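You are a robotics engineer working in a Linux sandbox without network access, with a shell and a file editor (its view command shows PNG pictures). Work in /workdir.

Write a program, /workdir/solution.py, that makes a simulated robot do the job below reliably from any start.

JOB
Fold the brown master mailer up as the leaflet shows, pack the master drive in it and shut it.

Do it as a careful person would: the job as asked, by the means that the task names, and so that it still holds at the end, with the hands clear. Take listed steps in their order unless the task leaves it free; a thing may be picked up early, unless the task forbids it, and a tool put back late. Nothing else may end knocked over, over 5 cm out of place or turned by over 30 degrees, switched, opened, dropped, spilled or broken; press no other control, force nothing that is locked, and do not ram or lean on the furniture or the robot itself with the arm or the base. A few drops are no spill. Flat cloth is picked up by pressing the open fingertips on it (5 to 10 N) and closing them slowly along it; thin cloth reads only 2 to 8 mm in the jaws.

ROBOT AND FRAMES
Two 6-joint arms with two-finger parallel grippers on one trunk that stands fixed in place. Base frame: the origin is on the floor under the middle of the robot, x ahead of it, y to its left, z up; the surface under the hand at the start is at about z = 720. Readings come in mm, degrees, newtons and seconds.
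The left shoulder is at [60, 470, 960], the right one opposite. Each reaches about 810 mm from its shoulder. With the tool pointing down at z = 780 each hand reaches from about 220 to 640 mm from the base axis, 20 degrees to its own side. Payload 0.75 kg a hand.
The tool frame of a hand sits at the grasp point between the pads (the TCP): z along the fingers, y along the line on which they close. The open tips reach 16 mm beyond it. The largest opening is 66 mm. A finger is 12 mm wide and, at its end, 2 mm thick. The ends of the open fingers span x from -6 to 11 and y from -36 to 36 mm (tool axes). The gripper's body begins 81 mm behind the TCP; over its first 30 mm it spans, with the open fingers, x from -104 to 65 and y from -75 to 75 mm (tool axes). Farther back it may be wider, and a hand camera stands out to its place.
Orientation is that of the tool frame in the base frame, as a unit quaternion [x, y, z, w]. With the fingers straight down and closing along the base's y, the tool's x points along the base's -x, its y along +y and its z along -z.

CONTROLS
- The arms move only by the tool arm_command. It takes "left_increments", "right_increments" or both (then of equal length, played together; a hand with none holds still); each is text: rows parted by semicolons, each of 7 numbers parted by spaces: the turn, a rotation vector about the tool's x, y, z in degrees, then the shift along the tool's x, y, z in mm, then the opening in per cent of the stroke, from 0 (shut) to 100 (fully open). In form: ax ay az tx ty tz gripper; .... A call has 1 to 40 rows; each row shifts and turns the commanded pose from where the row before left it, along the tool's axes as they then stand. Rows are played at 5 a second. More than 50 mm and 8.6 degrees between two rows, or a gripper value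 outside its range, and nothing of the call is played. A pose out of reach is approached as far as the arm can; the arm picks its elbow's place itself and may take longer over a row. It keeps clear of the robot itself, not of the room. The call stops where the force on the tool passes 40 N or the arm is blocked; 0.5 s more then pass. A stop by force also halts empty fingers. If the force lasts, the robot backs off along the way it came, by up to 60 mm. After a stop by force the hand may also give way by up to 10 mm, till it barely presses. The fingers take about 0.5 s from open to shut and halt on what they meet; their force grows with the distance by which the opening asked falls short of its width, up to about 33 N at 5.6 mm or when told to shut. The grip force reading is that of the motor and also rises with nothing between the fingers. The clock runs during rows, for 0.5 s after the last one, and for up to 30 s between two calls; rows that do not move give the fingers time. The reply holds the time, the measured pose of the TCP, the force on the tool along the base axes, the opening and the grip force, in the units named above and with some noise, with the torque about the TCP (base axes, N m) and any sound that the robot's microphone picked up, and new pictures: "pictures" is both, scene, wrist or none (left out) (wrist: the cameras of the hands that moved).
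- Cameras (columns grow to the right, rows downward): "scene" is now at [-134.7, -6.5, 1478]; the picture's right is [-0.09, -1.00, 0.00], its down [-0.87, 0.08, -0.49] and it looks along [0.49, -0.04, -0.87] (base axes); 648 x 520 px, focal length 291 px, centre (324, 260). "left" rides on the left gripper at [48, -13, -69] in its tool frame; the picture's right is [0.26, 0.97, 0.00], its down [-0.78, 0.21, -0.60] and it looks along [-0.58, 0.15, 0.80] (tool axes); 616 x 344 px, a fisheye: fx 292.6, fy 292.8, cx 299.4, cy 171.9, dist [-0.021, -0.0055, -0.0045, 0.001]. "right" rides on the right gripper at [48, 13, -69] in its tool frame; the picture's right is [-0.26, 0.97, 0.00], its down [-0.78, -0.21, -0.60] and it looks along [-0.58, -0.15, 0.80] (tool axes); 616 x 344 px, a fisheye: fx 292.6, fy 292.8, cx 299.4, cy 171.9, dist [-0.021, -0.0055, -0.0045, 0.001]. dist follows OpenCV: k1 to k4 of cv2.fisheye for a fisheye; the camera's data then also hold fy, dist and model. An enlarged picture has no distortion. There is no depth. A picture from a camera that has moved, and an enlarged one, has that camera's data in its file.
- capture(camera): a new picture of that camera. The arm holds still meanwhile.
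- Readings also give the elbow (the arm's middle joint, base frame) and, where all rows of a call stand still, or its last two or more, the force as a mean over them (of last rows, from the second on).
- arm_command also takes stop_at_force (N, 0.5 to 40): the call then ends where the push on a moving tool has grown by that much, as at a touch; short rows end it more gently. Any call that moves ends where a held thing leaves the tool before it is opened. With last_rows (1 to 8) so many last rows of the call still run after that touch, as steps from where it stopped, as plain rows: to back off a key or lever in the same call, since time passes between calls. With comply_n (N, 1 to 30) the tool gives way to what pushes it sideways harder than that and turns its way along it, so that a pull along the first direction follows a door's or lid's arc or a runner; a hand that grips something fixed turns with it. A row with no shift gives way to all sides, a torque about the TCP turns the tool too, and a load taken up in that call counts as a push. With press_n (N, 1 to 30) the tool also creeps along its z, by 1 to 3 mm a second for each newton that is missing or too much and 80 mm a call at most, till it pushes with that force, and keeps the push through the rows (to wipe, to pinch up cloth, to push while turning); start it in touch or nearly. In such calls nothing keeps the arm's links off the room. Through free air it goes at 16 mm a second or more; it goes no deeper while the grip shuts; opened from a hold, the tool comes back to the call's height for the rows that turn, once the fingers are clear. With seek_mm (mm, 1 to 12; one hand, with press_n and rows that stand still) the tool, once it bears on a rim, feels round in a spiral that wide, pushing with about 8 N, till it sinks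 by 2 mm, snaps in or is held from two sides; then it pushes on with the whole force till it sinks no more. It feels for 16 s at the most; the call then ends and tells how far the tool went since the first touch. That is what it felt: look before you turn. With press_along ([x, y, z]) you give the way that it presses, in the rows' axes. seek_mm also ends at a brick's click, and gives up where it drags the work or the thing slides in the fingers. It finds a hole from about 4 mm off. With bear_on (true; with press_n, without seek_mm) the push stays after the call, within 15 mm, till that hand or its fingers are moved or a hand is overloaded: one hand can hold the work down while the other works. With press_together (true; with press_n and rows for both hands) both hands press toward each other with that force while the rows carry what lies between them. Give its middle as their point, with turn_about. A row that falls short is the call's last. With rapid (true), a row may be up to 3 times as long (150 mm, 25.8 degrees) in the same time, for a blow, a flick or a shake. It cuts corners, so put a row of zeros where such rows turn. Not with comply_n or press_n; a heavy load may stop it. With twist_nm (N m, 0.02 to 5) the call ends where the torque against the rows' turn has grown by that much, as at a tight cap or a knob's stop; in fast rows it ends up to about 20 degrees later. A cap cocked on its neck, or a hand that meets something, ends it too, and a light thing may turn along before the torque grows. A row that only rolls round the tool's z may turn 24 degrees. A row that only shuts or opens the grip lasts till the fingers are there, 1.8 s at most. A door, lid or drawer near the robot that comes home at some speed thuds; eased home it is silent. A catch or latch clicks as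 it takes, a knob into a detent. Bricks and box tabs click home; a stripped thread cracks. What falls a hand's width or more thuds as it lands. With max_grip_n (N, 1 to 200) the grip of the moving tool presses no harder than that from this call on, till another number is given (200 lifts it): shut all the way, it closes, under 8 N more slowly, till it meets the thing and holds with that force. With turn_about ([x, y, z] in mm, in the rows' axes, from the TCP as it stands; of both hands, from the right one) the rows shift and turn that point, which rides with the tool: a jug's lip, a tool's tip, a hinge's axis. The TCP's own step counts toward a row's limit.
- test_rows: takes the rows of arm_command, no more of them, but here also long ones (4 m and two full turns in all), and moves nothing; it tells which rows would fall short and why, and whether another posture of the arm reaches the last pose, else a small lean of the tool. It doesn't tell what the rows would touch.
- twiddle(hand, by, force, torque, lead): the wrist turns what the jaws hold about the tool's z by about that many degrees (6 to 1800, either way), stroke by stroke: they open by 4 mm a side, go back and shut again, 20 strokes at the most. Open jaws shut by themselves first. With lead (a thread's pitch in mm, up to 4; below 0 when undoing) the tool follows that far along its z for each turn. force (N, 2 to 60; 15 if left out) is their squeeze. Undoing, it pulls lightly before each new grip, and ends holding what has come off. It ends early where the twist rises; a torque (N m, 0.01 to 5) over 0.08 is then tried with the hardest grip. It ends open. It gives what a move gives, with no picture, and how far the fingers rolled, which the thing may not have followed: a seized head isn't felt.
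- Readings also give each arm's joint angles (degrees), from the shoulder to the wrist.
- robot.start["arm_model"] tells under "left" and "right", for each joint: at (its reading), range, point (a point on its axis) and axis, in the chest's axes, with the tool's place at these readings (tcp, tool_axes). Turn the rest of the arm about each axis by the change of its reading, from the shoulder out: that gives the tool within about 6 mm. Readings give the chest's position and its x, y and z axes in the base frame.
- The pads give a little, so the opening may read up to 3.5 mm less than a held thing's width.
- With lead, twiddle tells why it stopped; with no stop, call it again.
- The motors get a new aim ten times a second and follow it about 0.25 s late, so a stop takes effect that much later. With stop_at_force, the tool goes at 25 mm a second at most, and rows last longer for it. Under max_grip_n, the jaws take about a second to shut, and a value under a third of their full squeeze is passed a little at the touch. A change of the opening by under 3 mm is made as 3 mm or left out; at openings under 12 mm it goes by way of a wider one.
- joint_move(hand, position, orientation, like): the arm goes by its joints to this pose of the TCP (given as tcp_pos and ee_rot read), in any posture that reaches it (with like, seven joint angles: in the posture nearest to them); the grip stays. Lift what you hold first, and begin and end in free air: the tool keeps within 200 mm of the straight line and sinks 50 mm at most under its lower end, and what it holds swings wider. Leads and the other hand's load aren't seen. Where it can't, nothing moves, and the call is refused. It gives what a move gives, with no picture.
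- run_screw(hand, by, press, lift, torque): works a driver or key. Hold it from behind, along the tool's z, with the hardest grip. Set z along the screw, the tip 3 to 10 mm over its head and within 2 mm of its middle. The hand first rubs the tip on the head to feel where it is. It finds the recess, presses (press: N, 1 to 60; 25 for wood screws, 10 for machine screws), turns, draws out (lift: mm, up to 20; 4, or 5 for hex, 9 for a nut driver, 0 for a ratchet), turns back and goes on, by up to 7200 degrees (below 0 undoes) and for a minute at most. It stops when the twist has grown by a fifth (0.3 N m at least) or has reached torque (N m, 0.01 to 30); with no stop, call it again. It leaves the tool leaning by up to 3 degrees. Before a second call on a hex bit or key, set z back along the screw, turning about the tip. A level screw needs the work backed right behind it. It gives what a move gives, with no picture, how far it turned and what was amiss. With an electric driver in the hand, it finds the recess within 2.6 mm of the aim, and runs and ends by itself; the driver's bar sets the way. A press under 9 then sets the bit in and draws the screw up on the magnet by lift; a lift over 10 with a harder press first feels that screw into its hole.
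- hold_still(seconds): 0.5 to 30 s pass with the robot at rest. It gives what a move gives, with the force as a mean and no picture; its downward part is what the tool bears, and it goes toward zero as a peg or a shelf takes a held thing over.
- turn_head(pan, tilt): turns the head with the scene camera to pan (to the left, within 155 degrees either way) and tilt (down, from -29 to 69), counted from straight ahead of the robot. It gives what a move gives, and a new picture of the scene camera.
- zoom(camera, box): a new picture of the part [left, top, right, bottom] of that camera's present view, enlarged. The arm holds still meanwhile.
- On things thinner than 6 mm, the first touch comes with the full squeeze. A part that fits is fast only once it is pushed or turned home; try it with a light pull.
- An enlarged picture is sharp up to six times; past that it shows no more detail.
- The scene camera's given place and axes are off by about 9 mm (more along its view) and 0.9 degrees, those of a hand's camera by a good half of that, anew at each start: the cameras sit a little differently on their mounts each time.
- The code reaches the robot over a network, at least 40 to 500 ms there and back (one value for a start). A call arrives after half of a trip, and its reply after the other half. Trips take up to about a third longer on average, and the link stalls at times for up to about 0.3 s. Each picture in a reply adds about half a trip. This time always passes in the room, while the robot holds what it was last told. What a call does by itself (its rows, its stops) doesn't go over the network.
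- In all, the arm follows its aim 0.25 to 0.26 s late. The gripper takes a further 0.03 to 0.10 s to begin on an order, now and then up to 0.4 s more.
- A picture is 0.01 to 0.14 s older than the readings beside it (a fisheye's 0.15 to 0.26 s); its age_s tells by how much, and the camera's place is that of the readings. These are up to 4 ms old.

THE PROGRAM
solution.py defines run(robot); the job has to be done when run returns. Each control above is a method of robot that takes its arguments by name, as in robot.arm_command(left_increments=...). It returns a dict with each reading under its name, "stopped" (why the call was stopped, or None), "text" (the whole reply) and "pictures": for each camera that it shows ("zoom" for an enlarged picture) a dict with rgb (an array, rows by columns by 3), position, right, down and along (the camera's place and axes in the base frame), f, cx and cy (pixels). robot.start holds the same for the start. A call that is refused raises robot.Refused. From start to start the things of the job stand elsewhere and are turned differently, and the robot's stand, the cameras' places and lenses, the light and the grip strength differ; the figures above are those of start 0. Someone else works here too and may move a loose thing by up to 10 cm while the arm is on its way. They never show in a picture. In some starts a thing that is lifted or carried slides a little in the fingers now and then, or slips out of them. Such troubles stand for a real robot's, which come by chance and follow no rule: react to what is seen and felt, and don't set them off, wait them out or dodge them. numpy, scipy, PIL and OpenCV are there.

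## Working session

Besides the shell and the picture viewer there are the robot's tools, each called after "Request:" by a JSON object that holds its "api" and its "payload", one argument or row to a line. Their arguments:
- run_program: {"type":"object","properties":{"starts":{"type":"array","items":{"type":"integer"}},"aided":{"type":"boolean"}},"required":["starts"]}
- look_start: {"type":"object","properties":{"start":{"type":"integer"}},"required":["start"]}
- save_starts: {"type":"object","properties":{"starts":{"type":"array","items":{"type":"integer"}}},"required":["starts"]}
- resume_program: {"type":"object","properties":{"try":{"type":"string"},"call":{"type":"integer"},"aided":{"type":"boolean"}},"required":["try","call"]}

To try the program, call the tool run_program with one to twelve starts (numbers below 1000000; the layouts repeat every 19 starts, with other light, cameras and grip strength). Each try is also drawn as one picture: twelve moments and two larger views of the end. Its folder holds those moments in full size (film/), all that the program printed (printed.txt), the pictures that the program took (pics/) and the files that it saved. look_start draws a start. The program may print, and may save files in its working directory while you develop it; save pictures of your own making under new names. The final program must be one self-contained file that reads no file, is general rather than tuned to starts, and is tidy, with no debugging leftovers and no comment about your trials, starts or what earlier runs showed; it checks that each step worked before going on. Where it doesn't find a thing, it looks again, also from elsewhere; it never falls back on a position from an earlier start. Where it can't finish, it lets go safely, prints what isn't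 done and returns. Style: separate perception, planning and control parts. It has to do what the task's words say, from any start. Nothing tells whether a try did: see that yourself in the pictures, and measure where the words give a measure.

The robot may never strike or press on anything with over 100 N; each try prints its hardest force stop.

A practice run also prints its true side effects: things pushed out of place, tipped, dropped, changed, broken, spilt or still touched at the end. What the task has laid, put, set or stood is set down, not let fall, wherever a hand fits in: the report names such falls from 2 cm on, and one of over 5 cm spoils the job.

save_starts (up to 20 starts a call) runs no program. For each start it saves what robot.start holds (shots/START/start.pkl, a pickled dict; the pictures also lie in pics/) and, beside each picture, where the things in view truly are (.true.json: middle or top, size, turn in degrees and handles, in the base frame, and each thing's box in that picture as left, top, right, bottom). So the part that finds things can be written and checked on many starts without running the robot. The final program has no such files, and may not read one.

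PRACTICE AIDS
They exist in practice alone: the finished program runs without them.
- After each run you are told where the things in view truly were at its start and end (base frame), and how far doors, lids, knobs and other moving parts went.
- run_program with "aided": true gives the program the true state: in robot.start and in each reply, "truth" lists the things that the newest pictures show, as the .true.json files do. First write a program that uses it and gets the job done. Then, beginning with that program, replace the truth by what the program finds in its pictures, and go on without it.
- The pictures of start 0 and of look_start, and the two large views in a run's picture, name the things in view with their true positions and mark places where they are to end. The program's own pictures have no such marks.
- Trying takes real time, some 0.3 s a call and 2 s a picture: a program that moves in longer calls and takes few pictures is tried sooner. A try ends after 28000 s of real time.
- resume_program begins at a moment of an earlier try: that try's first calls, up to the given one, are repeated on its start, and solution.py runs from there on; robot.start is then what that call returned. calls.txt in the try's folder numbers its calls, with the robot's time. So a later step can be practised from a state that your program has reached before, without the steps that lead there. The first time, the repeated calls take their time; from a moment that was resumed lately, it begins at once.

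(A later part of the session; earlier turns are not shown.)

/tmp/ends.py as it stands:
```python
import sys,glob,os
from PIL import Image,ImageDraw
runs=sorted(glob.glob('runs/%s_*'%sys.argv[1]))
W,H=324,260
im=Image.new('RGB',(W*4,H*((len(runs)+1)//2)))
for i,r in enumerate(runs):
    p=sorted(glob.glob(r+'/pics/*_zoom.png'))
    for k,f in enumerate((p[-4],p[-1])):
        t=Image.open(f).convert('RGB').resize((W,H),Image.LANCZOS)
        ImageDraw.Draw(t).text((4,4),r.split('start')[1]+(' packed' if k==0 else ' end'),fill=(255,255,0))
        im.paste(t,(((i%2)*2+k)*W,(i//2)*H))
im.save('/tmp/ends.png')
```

View /tmp/ends.png

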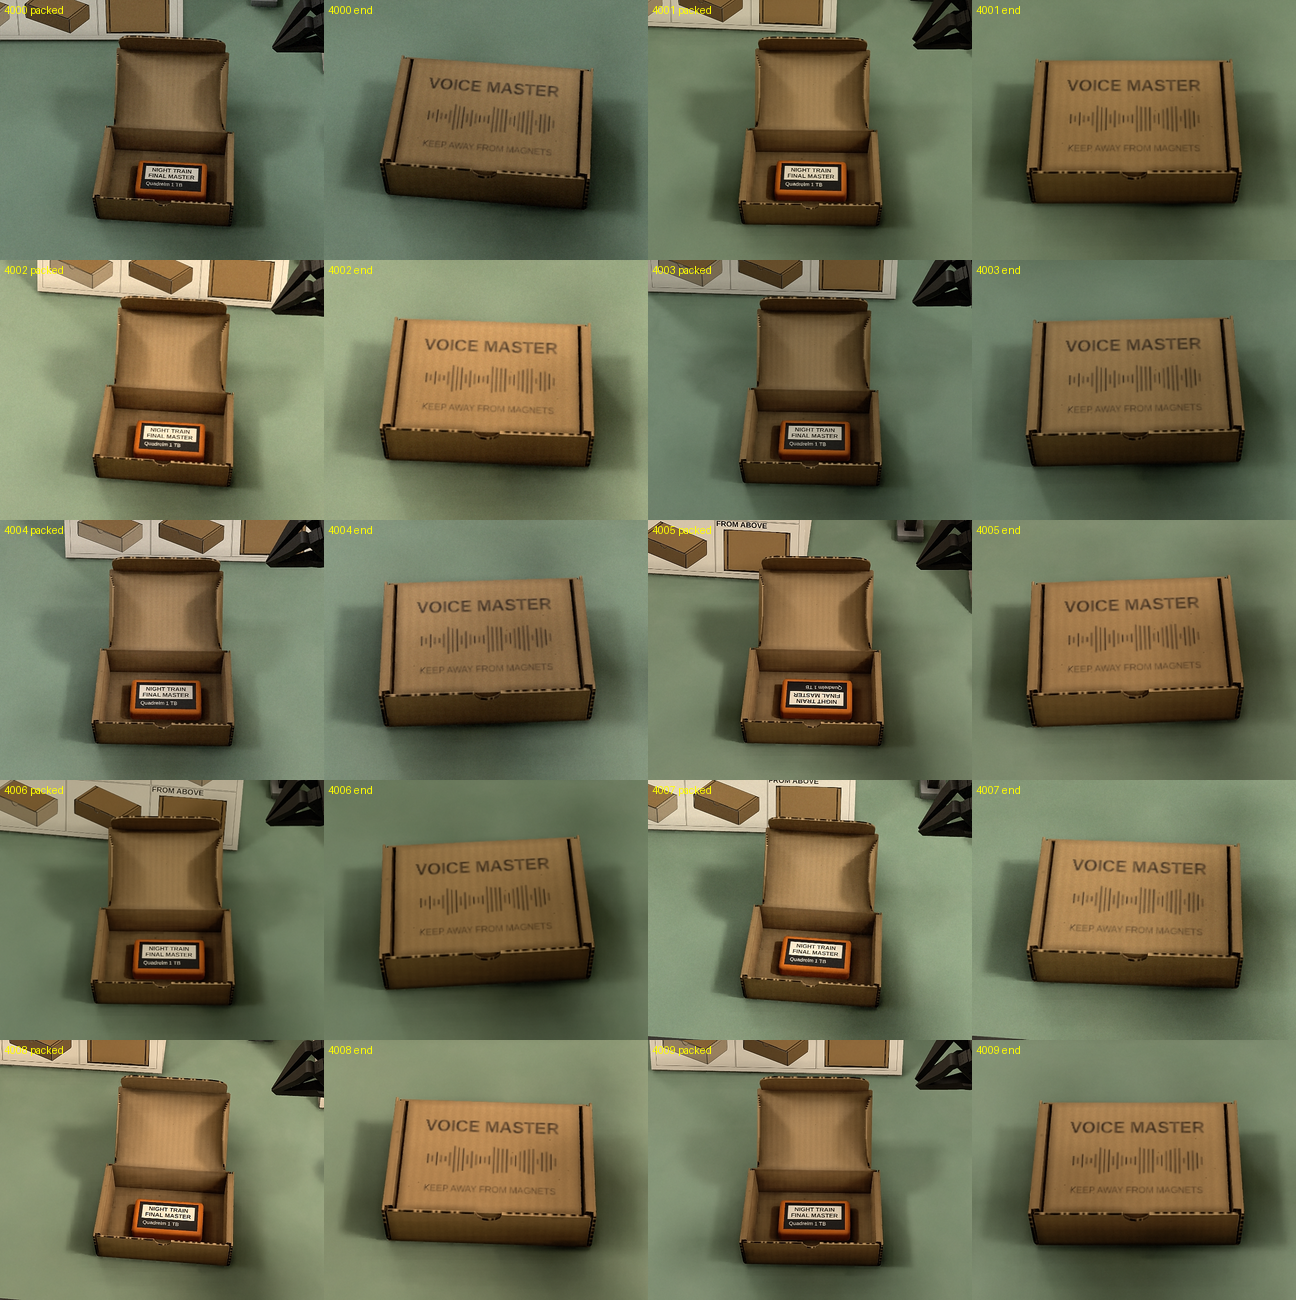

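Request:
{"api": "run_program", "payload": {
  "starts": [4010,4011,4012,4013,4014,4015,4016,4017,4018]
}}

```text
start 4010: the program ran to its end; ended at 701 s after 248 calls; force stops 0; side effects: none; picture: runs/067_start4010/film.png
truly, at the start (base frame, mm): brown master mailer middle [373.0, 126.0, 721.0], turned -123.0 degrees; master drive middle [246.0, -168.0, 730.0], turned 122.0 degrees; brown master mailer inside top [376.0, 124.0, 723.0], turned -123.0 degrees; brown master mailer right back ear middle [382.0, -10.0, 721.0], turned to 0.0 degrees (shut 90.0, open 0.0); brown master mailer right inner wall middle [279.0, -20.0, 721.0], turned to 0.0 degrees (shut 90.0, open 0.0); brown master mailer right wall top middle [295.0, 5.0, 721.0], turned to 0.0 degrees (shut 90.0, open 0.0); brown master mailer right outer wall middle [311.0, 30.0, 721.0], turned to -0.0 degrees (shut 90.0, open 0.0); brown master mailer right lid wing middle [460.0, -44.0, 721.0], turned to 0.0 degrees (shut 90.0, open 0.0); brown master mailer right front ear middle [245.0, 78.0, 721.0], turned to -0.0 degrees (shut 90.0, open 0.0); brown master mailer back wall middle [443.0, 81.0, 721.0], turned to -0.0 degrees (shut 90.0, open 0.0); brown master mailer left front ear middle [364.0, 263.0, 721.0], turned to -0.0 degrees (shut 90.0, open 0.0); brown master mailer front wall middle [303.0, 171.0, 721.0], turned to 0.0 degrees (shut 90.0, open 0.0); brown master mailer left outer wall middle [435.0, 223.0, 721.0], turned to -0.0 degrees (shut 90.0, open 0.0); brown master mailer lid middle [511.0, 37.0, 721.0], turned to -0.0 degrees (shut 90.0, open 0.0); brown master mailer left wall top middle [451.0, 248.0, 721.0], turned to 0.0 degrees (shut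 90.0, open 0.0); microphone grille middle [270.0, -345.0, 753.0], turned -90.0 degrees
truly, at the end (base frame, mm): brown master mailer middle [343.0, 49.0, 721.0], turned -89.0 degrees; master drive middle [340.0, 46.0, 733.0], turned 90.0 degrees; brown master mailer inside top [347.0, 49.0, 723.0], turned -89.0 degrees; microphone grille middle [270.0, -345.0, 753.0], turned -90.0 degrees; microphone capsule middle [360.0, -345.0, 745.0], turned -90.0 degrees; microphone sleeve middle [450.0, -345.0, 768.0], turned -90.0 degrees; brown master mailer left wall top middle [342.0, 135.0, 775.0], turned to 79.8 degrees (shut 90.0, open 0.0); brown master mailer left outer wall middle [342.0, 138.0, 748.0], turned to 89.6 degrees (shut 90.0, open 0.0); brown master mailer left front ear middle [309.0, 134.0, 747.0], turned to 89.5 degrees (shut 90.0, open 0.0); brown master mailer left inner wall middle [342.0, 131.0, 750.0], turned to 99.3 degrees (shut 90.0, open 0.0); brown master mailer left lid wing middle [342.0, 122.0, 753.0], turned to 102.4 degrees (shut 90.0, open 0.0); brown master mailer left back ear middle [373.0, 135.0, 746.0], turned to 89.5 degrees (shut 90.0, open 0.0); brown master mailer right wall top middle [344.0, -36.0, 775.0], turned to 81.8 degrees (shut 90.0, open 0.0); brown master mailer right outer wall middle [344.0, -39.0, 748.0], turned to 89.5 degrees (shut 90.0, open 0.0); brown master mailer right front ear middle [312.0, -36.0, 747.0], turned to 89.5 degrees (shut 90.0, open 0.0); brown master mailer right inner wall middle [344.0, -32.0, 749.0], turned to 97.3 degrees (shut 90.0, open 0.0)
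truly, parts that move: brown master mailer right back ear turns from 90 (shut) to 0 (open) degrees: 0 at the start, -19.7 to 159.7 on the way, 89.5 at the end; brown master mailer right inner wall turns from 90 (shut) to 0 (open) degrees: 0 at the start, -3.1 to 98.9 on the way, 97.3 at the end; brown master mailer right wall top turns from 90 (shut) to 0 (open) degrees: 0 at the start, -4.5 to 98.7 on the way, 81.8 at the end; brown master mailer right outer wall turns from 90 (shut) to 0 (open) degrees: -0 at the start, -0.1 to 90.6 on the way, 89.5 at the end; brown master mailer right lid wing turns from 90 (shut) to 0 (open) degrees: 0 at the start, -0.1 to 172 on the way, 99.6 at the end; brown master mailer right front ear turns from 90 (shut) to 0 (open) degrees: -0 at the start, -25.5 to 172 on the way, 89.5 at the end; brown master mailer back wall turns from 90 (shut) to 0 (open) degrees: -0 at the start, -0.1 to 151.5 on the way, 91.2 at the end; brown master mailer left front ear turns from 90 (shut) to 0 (open) degrees: -0 at the start, -25.5 to 155 on the way, 89.5 at the end
The mailer is folded, packed and shut.

start 4011: the program ran to its end; ended at 673 s after 256 calls; force stops 0; side effects: none; picture: runs/067_start4011/film.png
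truly, at the start (base frame, mm): brown master mailer middle [319.0, 124.0, 721.0], turned -61.0 degrees; master drive middle [306.0, -241.0, 730.0], turned 24.0 degrees; brown master mailer inside top [322.0, 126.0, 723.0], turned -61.0 degrees; brown master mailer right inner wall middle [402.0, -29.0, 721.0], turned to 0.0 degrees (shut 90.0, open 0.0); brown master mailer right front ear middle [300.0, -11.0, 721.0], turned to -0.0 degrees (shut 90.0, open 0.0); brown master mailer right wall top middle [388.0, -3.0, 721.0], turned to 0.0 degrees (shut 90.0, open 0.0); brown master mailer right outer wall middle [374.0, 23.0, 721.0], turned to -0.0 degrees (shut 90.0, open 0.0); brown master mailer back wall middle [392.0, 164.0, 721.0], turned to -0.0 degrees (shut 90.0, open 0.0); brown master mailer left back ear middle [338.0, 260.0, 721.0], turned to 0.0 degrees (shut 90.0, open 0.0); brown master mailer lid middle [463.0, 203.0, 721.0], turned to -0.0 degrees (shut 90.0, open 0.0); brown master mailer left lid wing middle [418.0, 288.0, 721.0], turned to 0.0 degrees (shut 90.0, open 0.0); brown master mailer left outer wall middle [264.0, 225.0, 721.0], turned to -0.0 degrees (shut 90.0, open 0.0); brown master mailer left wall top middle [249.0, 251.0, 721.0], turned to 0.0 degrees (shut 90.0, open 0.0); brown master mailer right back ear middle [443.0, 67.0, 721.0], turned to 0.0 degrees (shut 90.0, open 0.0); brown master mailer front wall middle [246.0, 85.0, 721.0], turned to 0.0 degrees (shut 90.0, open 0.0); brown master mailer right lid wing middle [510.0, 119.0, 721.0], turned to 0.0 degrees (shut 90.0, open 0.0)
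truly, at the end (base frame, mm): brown master mailer middle [364.0, 41.0, 721.0], turned -85.0 degrees; brown master mailer inside top [368.0, 41.0, 723.0], turned -85.0 degrees; microphone sleeve middle [400.0, -395.0, 768.0], turned -90.0 degrees; microphone grille middle [220.0, -395.0, 753.0], turned -90.0 degrees; microphone capsule middle [310.0, -395.0, 745.0], turned -90.0 degrees; brown master mailer left wall top middle [357.0, 126.0, 775.0], turned to 80.0 degrees (shut 90.0, open 0.0); brown master mailer left outer wall middle [357.0, 129.0, 748.0], turned to 89.6 degrees (shut 90.0, open 0.0); brown master mailer left front ear middle [325.0, 123.0, 747.0], turned to 89.5 degrees (shut 90.0, open 0.0); brown master mailer left inner wall middle [357.0, 122.0, 750.0], turned to 99.1 degrees (shut 90.0, open 0.0); brown master mailer left lid wing middle [358.0, 115.0, 753.0], turned to 99.2 degrees (shut 90.0, open 0.0); brown master mailer left back ear middle [388.0, 128.0, 746.0], turned to 89.5 degrees (shut 90.0, open 0.0); brown master mailer right wall top middle [371.0, -44.0, 775.0], turned to 81.2 degrees (shut 90.0, open 0.0); brown master mailer right front ear middle [339.0, -47.0, 747.0], turned to 89.5 degrees (shut 90.0, open 0.0); brown master mailer right outer wall middle [371.0, -47.0, 748.0], turned to 89.5 degrees (shut 90.0, open 0.0); brown master mailer right inner wall middle [370.0, -40.0, 750.0], turned to 98.0 degrees (shut 90.0, open 0.0); brown master mailer right lid wing middle [370.0, -33.0, 753.0], turned to 99.7 degrees (shut 90.0, open 0.0)
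truly, parts that move: brown master mailer right inner wall turns from 90 (shut) to 0 (open) degrees: 0 at the start, -6.5 to 99.5 on the way, 98 at the end; brown master mailer right front ear turns from 90 (shut) to 0 (open) degrees: -0 at the start, -24.5 to 172 on the way, 89.5 at the end; brown master mailer right wall top turns from 90 (shut) to 0 (open) degrees: 0 at the start, -8.8 to 99.2 on the way, 81.2 at the end; brown master mailer right outer wall turns from 90 (shut) to 0 (open) degrees: -0 at the start, -0 to 90.6 on the way, 89.5 at the end; brown master mailer back wall turns from 90 (shut) to 0 (open) degrees: -0 at the start, -0.1 to 92.4 on the way, 91.1 at the end; brown master mailer left back ear turns from 90 (shut) to 0 (open) degrees: 0 at the start, -34.3 to 159.2 on the way, 89.5 at the end; brown master mailer lid turns from 90 (shut) to 0 (open) degrees: -0 at the start, -75.5 to 91.3 on the way, 91.3 at the end; brown master mailer left lid wing turns from 90 (shut) to 0 (open) degrees: 0 at the start, -35 to 172 on the way, 99.2 at the end
The mailer is folded, packed and shut.

start 4012: the program ran to its end; ended at 617 s after 269 calls; force stops 0; side effects: none; picture: runs/067_start4012/film.png
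truly, at the start (base frame, mm): brown master mailer middle [303.0, 136.0, 721.0], turned -63.0 degrees; master drive middle [293.0, -151.0, 730.0], turned -99.0 degrees; brown master mailer inside top [306.0, 137.0, 723.0], turned -63.0 degrees; brown master mailer right inner wall middle [381.0, -20.0, 721.0], turned to 0.0 degrees (shut 90.0, open 0.0); brown master mailer right wall top middle [367.0, 6.0, 721.0], turned to 0.0 degrees (shut 90.0, open 0.0); brown master mailer right front ear middle [279.0, 1.0, 721.0], turned to -0.0 degrees (shut 90.0, open 0.0); brown master mailer right outer wall middle [354.0, 33.0, 721.0], turned to -0.0 degrees (shut 90.0, open 0.0); brown master mailer lid middle [450.0, 209.0, 721.0], turned to -0.0 degrees (shut 90.0, open 0.0); brown master mailer left lid wing middle [408.0, 296.0, 721.0], turned to 0.0 degrees (shut 90.0, open 0.0); brown master mailer back wall middle [377.0, 173.0, 721.0], turned to -0.0 degrees (shut 90.0, open 0.0); brown master mailer left back ear middle [327.0, 270.0, 721.0], turned to 0.0 degrees (shut 90.0, open 0.0); brown master mailer tuck flap middle [519.0, 244.0, 721.0], turned to -0.0 degrees (shut 90.0, open 0.0); brown master mailer right lid wing middle [494.0, 124.0, 721.0], turned to 0.0 degrees (shut 90.0, open 0.0); brown master mailer right back ear middle [425.0, 74.0, 721.0], turned to 0.0 degrees (shut 90.0, open 0.0); brown master mailer left outer wall middle [251.0, 238.0, 721.0], turned to -0.0 degrees (shut 90.0, open 0.0); microphone grille middle [270.0, -345.0, 753.0], turned -90.0 degrees
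truly, at the end (base frame, mm): brown master mailer middle [353.0, 46.0, 721.0], turned -83.0 degrees; master drive middle [353.0, 42.0, 733.0], turned -83.0 degrees; brown master mailer inside top [357.0, 46.0, 723.0], turned -83.0 degrees; microphone grille middle [270.0, -345.0, 753.0], turned -90.0 degrees; microphone capsule middle [360.0, -345.0, 745.0], turned -90.0 degrees; microphone sleeve middle [450.0, -345.0, 768.0], turned -90.0 degrees; brown master mailer left wall top middle [342.0, 130.0, 775.0], turned to 80.6 degrees (shut 90.0, open 0.0); brown master mailer left outer wall middle [342.0, 133.0, 748.0], turned to 89.5 degrees (shut 90.0, open 0.0); brown master mailer right wall top middle [363.0, -39.0, 775.0], turned to 84.2 degrees (shut 90.0, open 0.0); brown master mailer left front ear middle [311.0, 126.0, 747.0], turned to 89.5 degrees (shut 90.0, open 0.0); brown master mailer left inner wall middle [343.0, 126.0, 750.0], turned to 98.5 degrees (shut 90.0, open 0.0); brown master mailer left lid wing middle [344.0, 119.0, 753.0], turned to 98.3 degrees (shut 90.0, open 0.0); brown master mailer left back ear middle [374.0, 134.0, 746.0], turned to 89.5 degrees (shut 90.0, open 0.0); brown master mailer right front ear middle [331.0, -43.0, 747.0], turned to 89.5 degrees (shut 90.0, open 0.0); brown master mailer right outer wall middle [364.0, -42.0, 748.0], turned to 89.5 degrees (shut 90.0, open 0.0); valve microphone chassis middle [380.0, -485.0, 796.0], turned -90.0 degrees
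truly, parts that move: brown master mailer right inner wall turns from 90 (shut) to 0 (open) degrees: 0 at the start, -3.9 to 95.1 on the way, 95 at the end; brown master mailer right wall top turns from 90 (shut) to 0 (open) degrees: 0 at the start, -5.6 to 98.4 on the way, 84.2 at the end; brown master mailer right front ear turns from 90 (shut) to 0 (open) degrees: -0 at the start, -27.1 to 172 on the way, 89.5 at the end; brown master mailer right outer wall turns from 90 (shut) to 0 (open) degrees: -0 at the start, -0 to 90.6 on the way, 89.5 at the end; brown master mailer lid turns from 90 (shut) to 0 (open) degrees: -0 at the start, -76 to 91.4 on the way, 91.4 at the end; brown master mailer left lid wing turns from 90 (shut) to 0 (open) degrees: 0 at the start, -34 to 172 on the way, 98.3 at the end; brown master mailer back wall turns from 90 (shut) to 0 (open) degrees: -0 at the start, -0.1 to 92.4 on the way, 91 at the end; brown master mailer left back ear turns from 90 (shut) to 0 (open) degrees: 0 at the start, -42.5 to 160.5 on the way, 89.5 at the end
laying the blank out: a move was stopped (stopped in row 9 (right hand): the held thing left the tool; the commanded pose is now the measured one)
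The mailer is folded, packed and shut.

start 4013: the program ran to its end; ended at 669 s after 256 calls; force stops 0; side effects: none; picture: runs/067_start4013/film.png
truly, at the start (base frame, mm): brown master mailer middle [293.0, 35.0, 721.0], turned -111.0 degrees; master drive middle [366.0, -249.0, 730.0], turned 8.0 degrees; brown master mailer inside top [297.0, 34.0, 723.0], turned -111.0 degrees; brown master mailer left back ear middle [408.0, 109.0, 721.0], turned to 0.0 degrees (shut 90.0, open 0.0); brown master mailer left wall top middle [344.0, 171.0, 721.0], turned to 0.0 degrees (shut 90.0, open 0.0); brown master mailer left outer wall middle [333.0, 143.0, 721.0], turned to -0.0 degrees (shut 90.0, open 0.0); brown master mailer left inner wall middle [354.0, 198.0, 721.0], turned to 0.0 degrees (shut 90.0, open 0.0); brown master mailer left lid wing middle [482.0, 67.0, 721.0], turned to 0.0 degrees (shut 90.0, open 0.0); brown master mailer left front ear middle [255.0, 166.0, 721.0], turned to -0.0 degrees (shut 90.0, open 0.0); brown master mailer back wall middle [371.0, 6.0, 721.0], turned to -0.0 degrees (shut 90.0, open 0.0); brown master mailer lid middle [447.0, -23.0, 721.0], turned to -0.0 degrees (shut 90.0, open 0.0); brown master mailer front wall middle [215.0, 64.0, 721.0], turned to 0.0 degrees (shut 90.0, open 0.0); brown master mailer tuck flap middle [520.0, -50.0, 721.0], turned to -0.0 degrees (shut 90.0, open 0.0); brown master mailer right back ear middle [331.0, -96.0, 721.0], turned to 0.0 degrees (shut 90.0, open 0.0); brown master mailer right lid wing middle [414.0, -113.0, 721.0], turned to 0.0 degrees (shut 90.0, open 0.0); brown master mailer right outer wall middle [253.0, -73.0, 721.0], turned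 to -0.0 degrees (shut 90.0, open 0.0)
truly, at the end (base frame, mm): brown master mailer middle [350.0, 56.0, 721.0], turned -86.0 degrees; master drive middle [349.0, 51.0, 733.0], turned 93.0 degrees; brown master mailer inside top [354.0, 56.0, 723.0], turned -86.0 degrees; brown master mailer left wall top middle [344.0, 141.0, 775.0], turned to 80.4 degrees (shut 90.0, open 0.0); microphone grille middle [220.0, -445.0, 753.0], turned -90.0 degrees; microphone sleeve middle [400.0, -445.0, 768.0], turned -90.0 degrees; brown master mailer left outer wall middle [344.0, 144.0, 748.0], turned to 89.5 degrees (shut 90.0, open 0.0); brown master mailer left front ear middle [312.0, 139.0, 747.0], turned to 89.5 degrees (shut 90.0, open 0.0); brown master mailer left inner wall middle [345.0, 137.0, 750.0], turned to 98.7 degrees (shut 90.0, open 0.0); microphone capsule middle [310.0, -445.0, 745.0], turned -90.0 degrees; brown master mailer left lid wing middle [345.0, 129.0, 753.0], turned to 99.9 degrees (shut 90.0, open 0.0); brown master mailer left back ear middle [376.0, 143.0, 746.0], turned to 89.5 degrees (shut 90.0, open 0.0); brown master mailer right wall top middle [356.0, -29.0, 775.0], turned to 81.2 degrees (shut 90.0, open 0.0); brown master mailer right front ear middle [323.0, -31.0, 747.0], turned to 89.5 degrees (shut 90.0, open 0.0); brown master mailer right outer wall middle [356.0, -33.0, 748.0], turned to 89.5 degrees (shut 90.0, open 0.0); brown master mailer right inner wall middle [355.0, -26.0, 750.0], turned to 98.0 degrees (shut 90.0, open 0.0)
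truly, parts that move: brown master mailer left back ear turns from 90 (shut) to 0 (open) degrees: 0 at the start, -31.3 to 165.2 on the way, 89.5 at the end; brown master mailer left wall top turns from 90 (shut) to 0 (open) degrees: 0 at the start, 0 to 99.5 on the way, 80.4 at the end; brown master mailer left outer wall turns from 90 (shut) to 0 (open) degrees: -0 at the start, -0 to 90.5 on the way, 89.5 at the end; brown master mailer left inner wall turns from 90 (shut) to 0 (open) degrees: 0 at the start, 0 to 100.4 on the way, 98.7 at the end; brown master mailer left lid wing turns from 90 (shut) to 0 (open) degrees: 0 at the start, -32.2 to 172 on the way, 99.9 at the end; brown master mailer left front ear turns from 90 (shut) to 0 (open) degrees: -0 at the start, -27.7 to 161.3 on the way, 89.5 at the end; brown master mailer back wall turns from 90 (shut) to 0 (open) degrees: -0 at the start, -0.1 to 149.1 on the way, 91.3 at the end; brown master mailer lid turns from 90 (shut) to 0 (open) degrees: -0 at the start, -76.5 to 91.1 on the way, 91.1 at the end
laying the blank out: the drive has moved
The mailer is folded, packed and shut.

start 4014: the program ran to its end; ended at 573 s after 242 calls; force stops 0; side effects: none; picture: runs/067_start4014/film.png
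truly, at the start (base frame, mm): brown master mailer middle [351.0, -4.0, 721.0], turned -66.0 degrees; master drive middle [391.0, -248.0, 730.0], turned 13.0 degrees; brown master mailer inside top [355.0, -2.0, 723.0], turned -66.0 degrees; brown master mailer left outer wall middle [305.0, 102.0, 721.0], turned to -0.0 degrees (shut 90.0, open 0.0); brown master mailer left back ear middle [382.0, 130.0, 721.0], turned to 0.0 degrees (shut 90.0, open 0.0); brown master mailer left wall top middle [293.0, 129.0, 721.0], turned to 0.0 degrees (shut 90.0, open 0.0); brown master mailer left inner wall middle [281.0, 156.0, 721.0], turned to 0.0 degrees (shut 90.0, open 0.0); brown master mailer back wall middle [427.0, 30.0, 721.0], turned to -0.0 degrees (shut 90.0, open 0.0); brown master mailer left front ear middle [232.0, 64.0, 721.0], turned to -0.0 degrees (shut 90.0, open 0.0); brown master mailer left lid wing middle [464.0, 151.0, 721.0], turned to 0.0 degrees (shut 90.0, open 0.0); brown master mailer front wall middle [276.0, -37.0, 721.0], turned to 0.0 degrees (shut 90.0, open 0.0); brown master mailer lid middle [502.0, 63.0, 721.0], turned to -0.0 degrees (shut 90.0, open 0.0); brown master mailer right inner wall middle [421.0, -163.0, 721.0], turned to 0.0 degrees (shut 90.0, open 0.0); brown master mailer right front ear middle [321.0, -137.0, 721.0], turned to -0.0 degrees (shut 90.0, open 0.0); brown master mailer right wall top middle [410.0, -136.0, 721.0], turned to 0.0 degrees (shut 90.0, open 0.0); brown master mailer right outer wall middle [398.0, -109.0, 721.0], turned to -0.0 degrees (shut 90.0, open 0.0)
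truly, at the end (base frame, mm): brown master mailer middle [357.0, 50.0, 721.0], turned -85.0 degrees; master drive middle [361.0, 46.0, 733.0], turned 95.0 degrees; brown master mailer inside top [361.0, 51.0, 723.0], turned -85.0 degrees; brown master mailer left wall top middle [350.0, 135.0, 775.0], turned to 80.9 degrees (shut 90.0, open 0.0); microphone grille middle [270.0, -445.0, 753.0], turned -90.0 degrees; brown master mailer left outer wall middle [350.0, 138.0, 748.0], turned to 89.5 degrees (shut 90.0, open 0.0); brown master mailer left front ear middle [318.0, 132.0, 747.0], turned to 89.5 degrees (shut 90.0, open 0.0); brown master mailer left inner wall middle [350.0, 131.0, 750.0], turned to 98.3 degrees (shut 90.0, open 0.0); brown master mailer left lid wing middle [351.0, 124.0, 753.0], turned to 98.5 degrees (shut 90.0, open 0.0); brown master mailer left back ear middle [381.0, 138.0, 746.0], turned to 89.5 degrees (shut 90.0, open 0.0); microphone capsule middle [360.0, -445.0, 745.0], turned -90.0 degrees; brown master mailer right wall top middle [365.0, -35.0, 775.0], turned to 81.4 degrees (shut 90.0, open 0.0); microphone sleeve middle [450.0, -445.0, 768.0], turned -90.0 degrees; brown master mailer right front ear middle [333.0, -37.0, 747.0], turned to 89.5 degrees (shut 90.0, open 0.0); brown master mailer right outer wall middle [365.0, -38.0, 748.0], turned to 89.5 degrees (shut 90.0, open 0.0); brown master mailer right inner wall middle [364.0, -31.0, 750.0], turned to 97.8 degrees (shut 90.0, open 0.0)
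truly, parts that move: brown master mailer left outer wall turns from 90 (shut) to 0 (open) degrees: -0 at the start, -0.1 to 90.5 on the way, 89.5 at the end; brown master mailer left back ear turns from 90 (shut) to 0 (open) degrees: 0 at the start, -29.3 to 163.1 on the way, 89.5 at the end; brown master mailer left wall top turns from 90 (shut) to 0 (open) degrees: 0 at the start, 0 to 99.3 on the way, 80.9 at the end; brown master mailer left inner wall turns from 90 (shut) to 0 (open) degrees: 0 at the start, 0 to 105.9 on the way, 98.3 at the end; brown master mailer back wall turns from 90 (shut) to 0 (open) degrees: -0 at the start, -0.1 to 92.4 on the way, 91.3 at the end; brown master mailer left front ear turns from 90 (shut) to 0 (open) degrees: -0 at the start, -26 to 159.8 on the way, 89.5 at the end; brown master mailer left lid wing turns from 90 (shut) to 0 (open) degrees: 0 at the start, -34.8 to 172 on the way, 98.5 at the end; brown master mailer front wall turns from 90 (shut) to 0 (open) degrees: 0 at the start, -0.1 to 147.5 on the way, 89.2 at the end
The mailer is folded, packed and shut.

start 4015: the program ran to its end; ended at 612 s after 240 calls; force stops 0; side effects: none; picture: runs/067_start4015/film.png
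truly, at the start (base frame, mm): brown master mailer middle [278.0, 118.0, 721.0], turned -83.0 degrees; master drive middle [467.0, -90.0, 730.0], turned 107.0 degrees; brown master mailer inside top [282.0, 118.0, 723.0], turned -83.0 degrees; brown master mailer right inner wall middle [299.0, -55.0, 721.0], turned to 0.0 degrees (shut 90.0, open 0.0); brown master mailer right wall top middle [295.0, -26.0, 721.0], turned to 0.0 degrees (shut 90.0, open 0.0); brown master mailer left lid wing middle [432.0, 232.0, 721.0], turned to 0.0 degrees (shut 90.0, open 0.0); brown master mailer right outer wall middle [292.0, 3.0, 721.0], turned to -0.0 degrees (shut 90.0, open 0.0); brown master mailer right front ear middle [210.0, -1.0, 721.0], turned to -0.0 degrees (shut 90.0, open 0.0); brown master mailer left back ear middle [347.0, 236.0, 721.0], turned to 0.0 degrees (shut 90.0, open 0.0); brown master mailer right back ear middle [372.0, 18.0, 721.0], turned to 0.0 degrees (shut 90.0, open 0.0); brown master mailer lid middle [442.0, 137.0, 721.0], turned to -0.0 degrees (shut 90.0, open 0.0); microphone grille middle [270.0, -295.0, 753.0], turned -90.0 degrees; brown master mailer tuck flap middle [519.0, 146.0, 721.0], turned to -0.0 degrees (shut 90.0, open 0.0); brown master mailer left inner wall middle [258.0, 291.0, 721.0], turned to 0.0 degrees (shut 90.0, open 0.0); brown master mailer left wall top middle [262.0, 261.0, 721.0], turned to 0.0 degrees (shut 90.0, open 0.0); brown master mailer left outer wall middle [265.0, 232.0, 721.0], turned to -0.0 degrees (shut 90.0, open 0.0)
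truly, at the end (base frame, mm): brown master mailer middle [355.0, 41.0, 721.0], turned -87.0 degrees; master drive middle [359.0, 35.0, 733.0], turned 93.0 degrees; brown master mailer inside top [359.0, 41.0, 723.0], turned -87.0 degrees; microphone grille middle [270.0, -295.0, 753.0], turned -90.0 degrees; microphone capsule middle [360.0, -295.0, 745.0], turned -90.0 degrees; microphone sleeve middle [450.0, -295.0, 768.0], turned -90.0 degrees; brown master mailer left wall top middle [350.0, 126.0, 775.0], turned to 82.6 degrees (shut 90.0, open 0.0); valve microphone chassis middle [380.0, -435.0, 796.0], turned -90.0 degrees; brown master mailer left outer wall middle [350.0, 129.0, 748.0], turned to 89.5 degrees (shut 90.0, open 0.0); brown master mailer left front ear middle [318.0, 124.0, 747.0], turned to 89.5 degrees (shut 90.0, open 0.0); brown master mailer left inner wall middle [350.0, 122.0, 749.0], turned to 96.6 degrees (shut 90.0, open 0.0); brown master mailer left lid wing middle [351.0, 115.0, 753.0], turned to 98.7 degrees (shut 90.0, open 0.0); brown master mailer left back ear middle [381.0, 128.0, 746.0], turned to 89.5 degrees (shut 90.0, open 0.0); brown master mailer right wall top middle [360.0, -44.0, 775.0], turned to 82.7 degrees (shut 90.0, open 0.0); brown master mailer right front ear middle [328.0, -46.0, 747.0], turned to 89.5 degrees (shut 90.0, open 0.0); brown master mailer right outer wall middle [360.0, -47.0, 748.0], turned to 89.5 degrees (shut 90.0, open 0.0)
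truly, parts that move: brown master mailer right inner wall turns from 90 (shut) to 0 (open) degrees: 0 at the start, -3.5 to 96.8 on the way, 96.5 at the end; brown master mailer right wall top turns from 90 (shut) to 0 (open) degrees: 0 at the start, -4.9 to 98.9 on the way, 82.7 at the end; brown master mailer left lid wing turns from 90 (shut) to 0 (open) degrees: 0 at the start, -34.7 to 172 on the way, 98.7 at the end; brown master mailer right outer wall turns from 90 (shut) to 0 (open) degrees: -0 at the start, -0.1 to 90.5 on the way, 89.5 at the end; brown master mailer right front ear turns from 90 (shut) to 0 (open) degrees: -0 at the start, -24.4 to 172 on the way, 89.5 at the end; brown master mailer left back ear turns from 90 (shut) to 0 (open) degrees: 0 at the start, -42.5 to 164.6 on the way, 89.5 at the end; brown master mailer right back ear turns from 90 (shut) to 0 (open) degrees: 0 at the start, -20.1 to 163.6 on the way, 89.5 at the end; brown master mailer lid turns from 90 (shut) to 0 (open) degrees: -0 at the start, -75.7 to 91.2 on the way, 91.2 at the end
The mailer is folded, packed and shut.

start 4016: the program ran to its end; ended at 622 s after 250 calls; force stops 0; side effects: none; picture: runs/067_start4016/film.png
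truly, at the start (base frame, mm): brown master mailer middle [345.0, 90.0, 721.0], turned -125.0 degrees; master drive middle [491.0, -219.0, 730.0], turned -123.0 degrees; brown master mailer inside top [348.0, 88.0, 723.0], turned -125.0 degrees; brown master mailer front wall middle [277.0, 137.0, 721.0], turned to 0.0 degrees (shut 90.0, open 0.0); brown master mailer left front ear middle [341.0, 227.0, 721.0], turned to -0.0 degrees (shut 90.0, open 0.0); brown master mailer left outer wall middle [411.0, 184.0, 721.0], turned to -0.0 degrees (shut 90.0, open 0.0); brown master mailer left wall top middle [428.0, 209.0, 721.0], turned to 0.0 degrees (shut 90.0, open 0.0); brown master mailer right front ear middle [215.0, 47.0, 721.0], turned to -0.0 degrees (shut 90.0, open 0.0); brown master mailer back wall middle [413.0, 42.0, 721.0], turned to -0.0 degrees (shut 90.0, open 0.0); brown master mailer left inner wall middle [445.0, 233.0, 721.0], turned to 0.0 degrees (shut 90.0, open 0.0); brown master mailer right inner wall middle [245.0, -53.0, 721.0], turned to 0.0 degrees (shut 90.0, open 0.0); brown master mailer right wall top middle [262.0, -29.0, 721.0], turned to 0.0 degrees (shut 90.0, open 0.0); brown master mailer left back ear middle [475.0, 133.0, 721.0], turned to 0.0 degrees (shut 90.0, open 0.0); brown master mailer right outer wall middle [279.0, -4.0, 721.0], turned to -0.0 degrees (shut 90.0, open 0.0); brown master mailer right back ear middle [349.0, -47.0, 721.0], turned to 0.0 degrees (shut 90.0, open 0.0); brown master mailer right lid wing middle [426.0, -84.0, 721.0], turned to 0.0 degrees (shut 90.0, open 0.0)
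truly, at the end (base frame, mm): brown master mailer middle [346.0, 49.0, 721.0], turned -93.0 degrees; master drive middle [344.0, 50.0, 733.0], turned -93.0 degrees; brown master mailer inside top [350.0, 49.0, 723.0], turned -93.0 degrees; microphone grille middle [270.0, -395.0, 753.0], turned -90.0 degrees; microphone capsule middle [360.0, -395.0, 745.0], turned -90.0 degrees; brown master mailer left wall top middle [350.0, 135.0, 775.0], turned to 78.7 degrees (shut 90.0, open 0.0); microphone sleeve middle [450.0, -395.0, 768.0], turned -90.0 degrees; brown master mailer left front ear middle [318.0, 136.0, 747.0], turned to 89.5 degrees (shut 90.0, open 0.0); brown master mailer left outer wall middle [350.0, 138.0, 748.0], turned to 89.6 degrees (shut 90.0, open 0.0); brown master mailer left inner wall middle [350.0, 131.0, 750.0], turned to 100.4 degrees (shut 90.0, open 0.0); brown master mailer left lid wing middle [349.0, 123.0, 753.0], turned to 99.5 degrees (shut 90.0, open 0.0); brown master mailer right wall top middle [342.0, -36.0, 775.0], turned to 80.5 degrees (shut 90.0, open 0.0); brown master mailer left back ear middle [381.0, 133.0, 746.0], turned to 89.5 degrees (shut 90.0, open 0.0); brown master mailer right outer wall middle [342.0, -39.0, 748.0], turned to 89.5 degrees (shut 90.0, open 0.0); brown master mailer right front ear middle [310.0, -34.0, 747.0], turned to 89.5 degrees (shut 90.0, open 0.0); brown master mailer right inner wall middle [342.0, -32.0, 750.0], turned to 98.6 degrees (shut 90.0, open 0.0)
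truly, parts that move: brown master mailer front wall turns from 90 (shut) to 0 (open) degrees: 0 at the start, -0.1 to 145.6 on the way, 89.1 at the end; brown master mailer left front ear turns from 90 (shut) to 0 (open) degrees: -0 at the start, -20.9 to 161.6 on the way, 89.5 at the end; brown master mailer left outer wall turns from 90 (shut) to 0 (open) degrees: -0 at the start, -0 to 90.5 on the way, 89.6 at the end; brown master mailer left wall top turns from 90 (shut) to 0 (open) degrees: 0 at the start, 0 to 99.5 on the way, 78.7 at the end; brown master mailer right front ear turns from 90 (shut) to 0 (open) degrees: -0 at the start, -20.9 to 172 on the way, 89.5 at the end; brown master mailer back wall turns from 90 (shut) to 0 (open) degrees: -0 at the start, -0.1 to 150 on the way, 91.3 at the end; brown master mailer left inner wall turns from 90 (shut) to 0 (open) degrees: 0 at the start, 0 to 109.6 on the way, 100.4 at the end; brown master mailer right inner wall turns from 90 (shut) to 0 (open) degrees: 0 at the start, -4.8 to 100.3 on the way, 98.6 at the end
The mailer is folded, packed and shut.

start 4017: the program ran to its end; ended at 702 s after 255 calls; force stops 0; side effects: none; picture: runs/067_start4017/film.png
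truly, at the start (base frame, mm): brown master mailer middle [368.0, 140.0, 721.0], turned -66.0 degrees; master drive middle [410.0, -192.0, 730.0], turned -6.0 degrees; brown master mailer inside top [371.0, 142.0, 723.0], turned -66.0 degrees; brown master mailer left outer wall middle [321.0, 245.0, 721.0], turned to -0.0 degrees (shut 90.0, open 0.0); brown master mailer back wall middle [444.0, 174.0, 721.0], turned to -0.0 degrees (shut 90.0, open 0.0); brown master mailer left back ear middle [398.0, 273.0, 721.0], turned to 0.0 degrees (shut 90.0, open 0.0); brown master mailer left wall top middle [309.0, 272.0, 721.0], turned to 0.0 degrees (shut 90.0, open 0.0); brown master mailer front wall middle [292.0, 106.0, 721.0], turned to 0.0 degrees (shut 90.0, open 0.0); brown master mailer left front ear middle [248.0, 207.0, 721.0], turned to -0.0 degrees (shut 90.0, open 0.0); brown master mailer left inner wall middle [297.0, 299.0, 721.0], turned to 0.0 degrees (shut 90.0, open 0.0); brown master mailer left lid wing middle [480.0, 295.0, 721.0], turned to 0.0 degrees (shut 90.0, open 0.0); brown master mailer lid middle [518.0, 207.0, 721.0], turned to -0.0 degrees (shut 90.0, open 0.0); brown master mailer right outer wall middle [414.0, 35.0, 721.0], turned to -0.0 degrees (shut 90.0, open 0.0); brown master mailer right back ear middle [487.0, 73.0, 721.0], turned to 0.0 degrees (shut 90.0, open 0.0); brown master mailer right front ear middle [338.0, 7.0, 721.0], turned to -0.0 degrees (shut 90.0, open 0.0); brown master mailer right wall top middle [427.0, 8.0, 721.0], turned to 0.0 degrees (shut 90.0, open 0.0)
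truly, at the end (base frame, mm): brown master mailer middle [343.0, 45.0, 721.0], turned -86.0 degrees; master drive middle [347.0, 41.0, 733.0], turned 95.0 degrees; brown master mailer inside top [347.0, 45.0, 723.0], turned -86.0 degrees; microphone grille middle [270.0, -295.0, 753.0], turned -90.0 degrees; microphone capsule middle [360.0, -295.0, 745.0], turned -90.0 degrees; microphone sleeve middle [450.0, -295.0, 768.0], turned -90.0 degrees; brown master mailer left wall top middle [336.0, 130.0, 775.0], turned to 82.2 degrees (shut 90.0, open 0.0); valve microphone chassis middle [380.0, -435.0, 796.0], turned -90.0 degrees; brown master mailer left outer wall middle [336.0, 133.0, 748.0], turned to 89.5 degrees (shut 90.0, open 0.0); brown master mailer left front ear middle [304.0, 127.0, 747.0], turned to 89.5 degrees (shut 90.0, open 0.0); brown master mailer left inner wall middle [337.0, 126.0, 749.0], turned to 96.9 degrees (shut 90.0, open 0.0); brown master mailer left lid wing middle [337.0, 118.0, 753.0], turned to 100.2 degrees (shut 90.0, open 0.0); brown master mailer left back ear middle [367.0, 132.0, 746.0], turned to 89.5 degrees (shut 90.0, open 0.0); brown master mailer right wall top middle [349.0, -40.0, 775.0], turned to 84.6 degrees (shut 90.0, open 0.0); brown master mailer right front ear middle [317.0, -42.0, 747.0], turned to 89.5 degrees (shut 90.0, open 0.0); brown master mailer right outer wall middle [349.0, -43.0, 748.0], turned to 89.5 degrees (shut 90.0, open 0.0)
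truly, parts that move: brown master mailer left outer wall turns from 90 (shut) to 0 (open) degrees: -0 at the start, -0.1 to 90.5 on the way, 89.5 at the end; brown master mailer back wall turns from 90 (shut) to 0 (open) degrees: -0 at the start, -0.1 to 92.4 on the way, 91.4 at the end; brown master mailer left back ear turns from 90 (shut) to 0 (open) degrees: 0 at the start, -46.8 to 162.5 on the way, 89.5 at the end; brown master mailer left wall top turns from 90 (shut) to 0 (open) degrees: 0 at the start, 0 to 98.8 on the way, 82.2 at the end; brown master mailer front wall turns from 90 (shut) to 0 (open) degrees: 0 at the start, -0.1 to 147.8 on the way, 89 at the end; brown master mailer left front ear turns from 90 (shut) to 0 (open) degrees: -0 at the start, -27 to 161.2 on the way, 89.5 at the end; brown master mailer left inner wall turns from 90 (shut) to 0 (open) degrees: 0 at the start, 0 to 97.8 on the way, 96.9 at the end; brown master mailer left lid wing turns from 90 (shut) to 0 (open) degrees: 0 at the start, -33.4 to 172 on the way, 100.2 at the end
laying the blank out: a move was stopped (stopped in row 16 (right hand): the held thing left the tool; the commanded pose is now the measured one)
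The mailer is folded, packed and shut.

start 4018: the program ran to its end; ended at 598 s after 251 calls; force stops 0; side effects: none; picture: runs/067_start4018/film.png
truly, at the start (base frame, mm): brown master mailer middle [283.0, 114.0, 721.0], turned -130.0 degrees; master drive middle [472.0, -147.0, 730.0], turned -13.0 degrees; brown master mailer inside top [286.0, 111.0, 723.0], turned -130.0 degrees; brown master mailer right lid wing middle [349.0, -66.0, 721.0], turned to 0.0 degrees (shut 90.0, open 0.0); brown master mailer tuck flap middle [470.0, -41.0, 721.0], turned to -0.0 degrees (shut 90.0, open 0.0); brown master mailer lid middle [410.0, 9.0, 721.0], turned to -0.0 degrees (shut 90.0, open 0.0); brown master mailer right back ear middle [276.0, -23.0, 721.0], turned to 0.0 degrees (shut 90.0, open 0.0); brown master mailer back wall middle [347.0, 61.0, 721.0], turned to -0.0 degrees (shut 90.0, open 0.0); brown master mailer left outer wall middle [357.0, 202.0, 721.0], turned to -0.0 degrees (shut 90.0, open 0.0); brown master mailer left wall top middle [376.0, 225.0, 721.0], turned to 0.0 degrees (shut 90.0, open 0.0); brown master mailer left back ear middle [416.0, 146.0, 721.0], turned to 0.0 degrees (shut 90.0, open 0.0); brown master mailer left inner wall middle [394.0, 248.0, 721.0], turned to 0.0 degrees (shut 90.0, open 0.0); brown master mailer left lid wing middle [472.0, 82.0, 721.0], turned to 0.0 degrees (shut 90.0, open 0.0); microphone sleeve middle [400.0, -345.0, 768.0], turned -90.0 degrees; brown master mailer left front ear middle [290.0, 250.0, 721.0], turned to -0.0 degrees (shut 90.0, open 0.0); brown master mailer front wall middle [220.0, 166.0, 721.0], turned to 0.0 degrees (shut 90.0, open 0.0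)
truly, at the end (base frame, mm): brown master mailer middle [345.0, 64.0, 721.0], turned -89.0 degrees; master drive middle [341.0, 62.0, 733.0], turned -89.0 degrees; brown master mailer inside top [349.0, 64.0, 723.0], turned -89.0 degrees; microphone sleeve middle [400.0, -345.0, 768.0], turned -90.0 degrees; microphone grille middle [220.0, -345.0, 753.0], turned -90.0 degrees; microphone capsule middle [310.0, -345.0, 745.0], turned -90.0 degrees; brown master mailer left wall top middle [344.0, 149.0, 775.0], turned to 78.2 degrees (shut 90.0, open 0.0); brown master mailer left outer wall middle [344.0, 152.0, 748.0], turned to 89.6 degrees (shut 90.0, open 0.0); brown master mailer left front ear middle [312.0, 148.0, 747.0], turned to 89.5 degrees (shut 90.0, open 0.0); brown master mailer left inner wall middle [344.0, 145.0, 750.0], turned to 100.9 degrees (shut 90.0, open 0.0); brown master mailer left lid wing middle [344.0, 138.0, 753.0], turned to 97.1 degrees (shut 90.0, open 0.0); brown master mailer left back ear middle [375.0, 149.0, 746.0], turned to 89.5 degrees (shut 90.0, open 0.0); brown master mailer right wall top middle [346.0, -22.0, 775.0], turned to 80.8 degrees (shut 90.0, open 0.0); valve microphone chassis middle [330.0, -485.0, 796.0], turned -90.0 degrees; brown master mailer right outer wall middle [346.0, -25.0, 748.0], turned to 89.5 degrees (shut 90.0, open 0.0); brown master mailer right front ear middle [314.0, -22.0, 747.0], turned to 89.5 degrees (shut 90.0, open 0.0)
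truly, parts that move: brown master mailer right lid wing turns from 90 (shut) to 0 (open) degrees: 0 at the start, -0.2 to 172 on the way, 96.6 at the end; brown master mailer tuck flap turns from 90 (shut) to 0 (open) degrees: -0 at the start, -0.4 to 125.3 on the way, 88.2 at the end; brown master mailer lid turns from 90 (shut) to 0 (open) degrees: -0 at the start, -76.4 to 91.3 on the way, 91.3 at the end; brown master mailer right back ear turns from 90 (shut) to 0 (open) degrees: 0 at the start, -15.4 to 156.1 on the way, 89.5 at the end; brown master mailer back wall turns from 90 (shut) to 0 (open) degrees: -0 at the start, -0.1 to 149.6 on the way, 91.1 at the end; brown master mailer left outer wall turns from 90 (shut) to 0 (open) degrees: -0 at the start, -0.1 to 90.5 on the way, 89.6 at the end; brown master mailer left wall top turns from 90 (shut) to 0 (open) degrees: 0 at the start, 0 to 99.4 on the way, 78.2 at the end; brown master mailer left back ear turns from 90 (shut) to 0 (open) degrees: 0 at the start, -33.3 to 157.1 on the way, 89.5 at the end
The mailer is folded, packed and shut.
```

```bash
cd /workdir; python3 /tmp/ends.py 067; sed -n 20,62p runs/067_start4012/calls.txt | tr '\n' ';'; echo; ls runs/067_start4012/pics | grep png | head -32 | tr '\n' ' '; echo;  sed -n 20,62p runs/067_start4017/calls.txt | tr '\n' ';'; echo; ls runs/067_start4017/pics | grep png | head -32 | tr '\n' ' '
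```

```text
20 30.6 s zoom;21 32.0 s arm_command;22 32.1 s zoom;23 36.7 s arm_command;24 40.3 s zoom;25 40.5 s zoom;26 40.7 s zoom;27 40.9 s zoom;28 41.0 s zoom;29 41.2 s zoom;30 41.4 s zoom;31 41.6 s zoom;32 41.7 s zoom;33 46.9 s arm_command;34 48.1 s arm_command;35 48.2 s zoom;36 49.9 s arm_command;37 51.4 s arm_command;38 54.2 s arm_command;39 55.0 s joint_move;40 56.2 s arm_command;41 57.8 s arm_command;42 58.5 s arm_command;43 59.8 s arm_command;44 60.6 s joint_move;45 61.8 s arm_command;46 63.4 s arm_command;47 64.7 s arm_command;48 70.2 s arm_command;49 70.3 s zoom;50 70.5 s zoom;51 70.7 s zoom;52 70.9 s zoom;53 71.0 s zoom;54 77.0 s arm_command;55 78.2 s arm_command;56 78.3 s zoom;57 79.9 s arm_command;58 81.6 s arm_command;59 83.5 s arm_command;60 85.5 s arm_command;61 88.5 s arm_command;62 94.5 s arm_command;
000_left.png 000_right.png 000_scene.png 004_scene.png 005_zoom.png 006_zoom.png 009_zoom.png 011_zoom.png 014_zoom.png 016_zoom.png 019_zoom.png 021_zoom.png 024_zoom.png 026_zoom.png 029_zoom.png 030_zoom.png 031_zoom.png 032_zoom.png 033_zoom.png 034_zoom.png 035_zoom.png 036_zoom.png 037_zoom.png 042_zoom.png 059_zoom.png 060_zoom.png 061_zoom.png 062_zoom.png 063_zoom.png 067_zoom.png 076_zoom.png 077_zoom.png 
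20 39.8 s zoom;21 41.9 s arm_command;22 42.4 s zoom;23 47.5 s arm_command;24 51.8 s zoom;25 52.6 s zoom;26 53.2 s zoom;27 53.9 s zoom;28 54.6 s zoom;29 55.4 s zoom;30 56.1 s zoom;31 56.8 s zoom;32 57.5 s zoom;33 61.0 s arm_command;34 62.7 s arm_command;35 63.2 s zoom;36 65.5 s arm_command;37 67.5 s arm_command;38 71.9 s arm_command;39 73.0 s joint_move;40 74.6 s arm_command;41 76.5 s arm_command;42 77.6 s arm_command;43 78.9 s arm_command;44 80.1 s joint_move;45 81.6 s arm_command;46 83.6 s arm_command;47 85.3 s arm_command;48 91.0 s arm_command;49 91.5 s zoom;50 92.3 s zoom;51 92.9 s zoom;52 96.8 s arm_command;53 97.2 s zoom;54 99.2 s arm_command;55 101.5 s arm_command;56 106.5 s arm_command;57 109.1 s arm_command;58 110.7 s arm_command;59 111.1 s zoom;60 112.7 s arm_command;61 113.3 s zoom;62 115.1 s arm_command;
000_left.png 000_right.png 000_scene.png 004_scene.png 005_zoom.png 006_zoom.png 009_zoom.png 011_zoom.png 014_zoom.png 017_zoom.png 019_zoom.png 022_zoom.png 024_zoom.png 027_zoom.png 030_zoom.png 031_zoom.png 033_zoom.png 034_zoom.png 035_zoom.png 036_zoom.png 037_zoom.png 038_zoom.png 039_zoom.png 043_zoom.png 062_zoom.png 063_zoom.png 064_zoom.png 067_zoom.png 074_zoom.png 077_zoom.png 084_zoom.png 087_zoom.png 
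```

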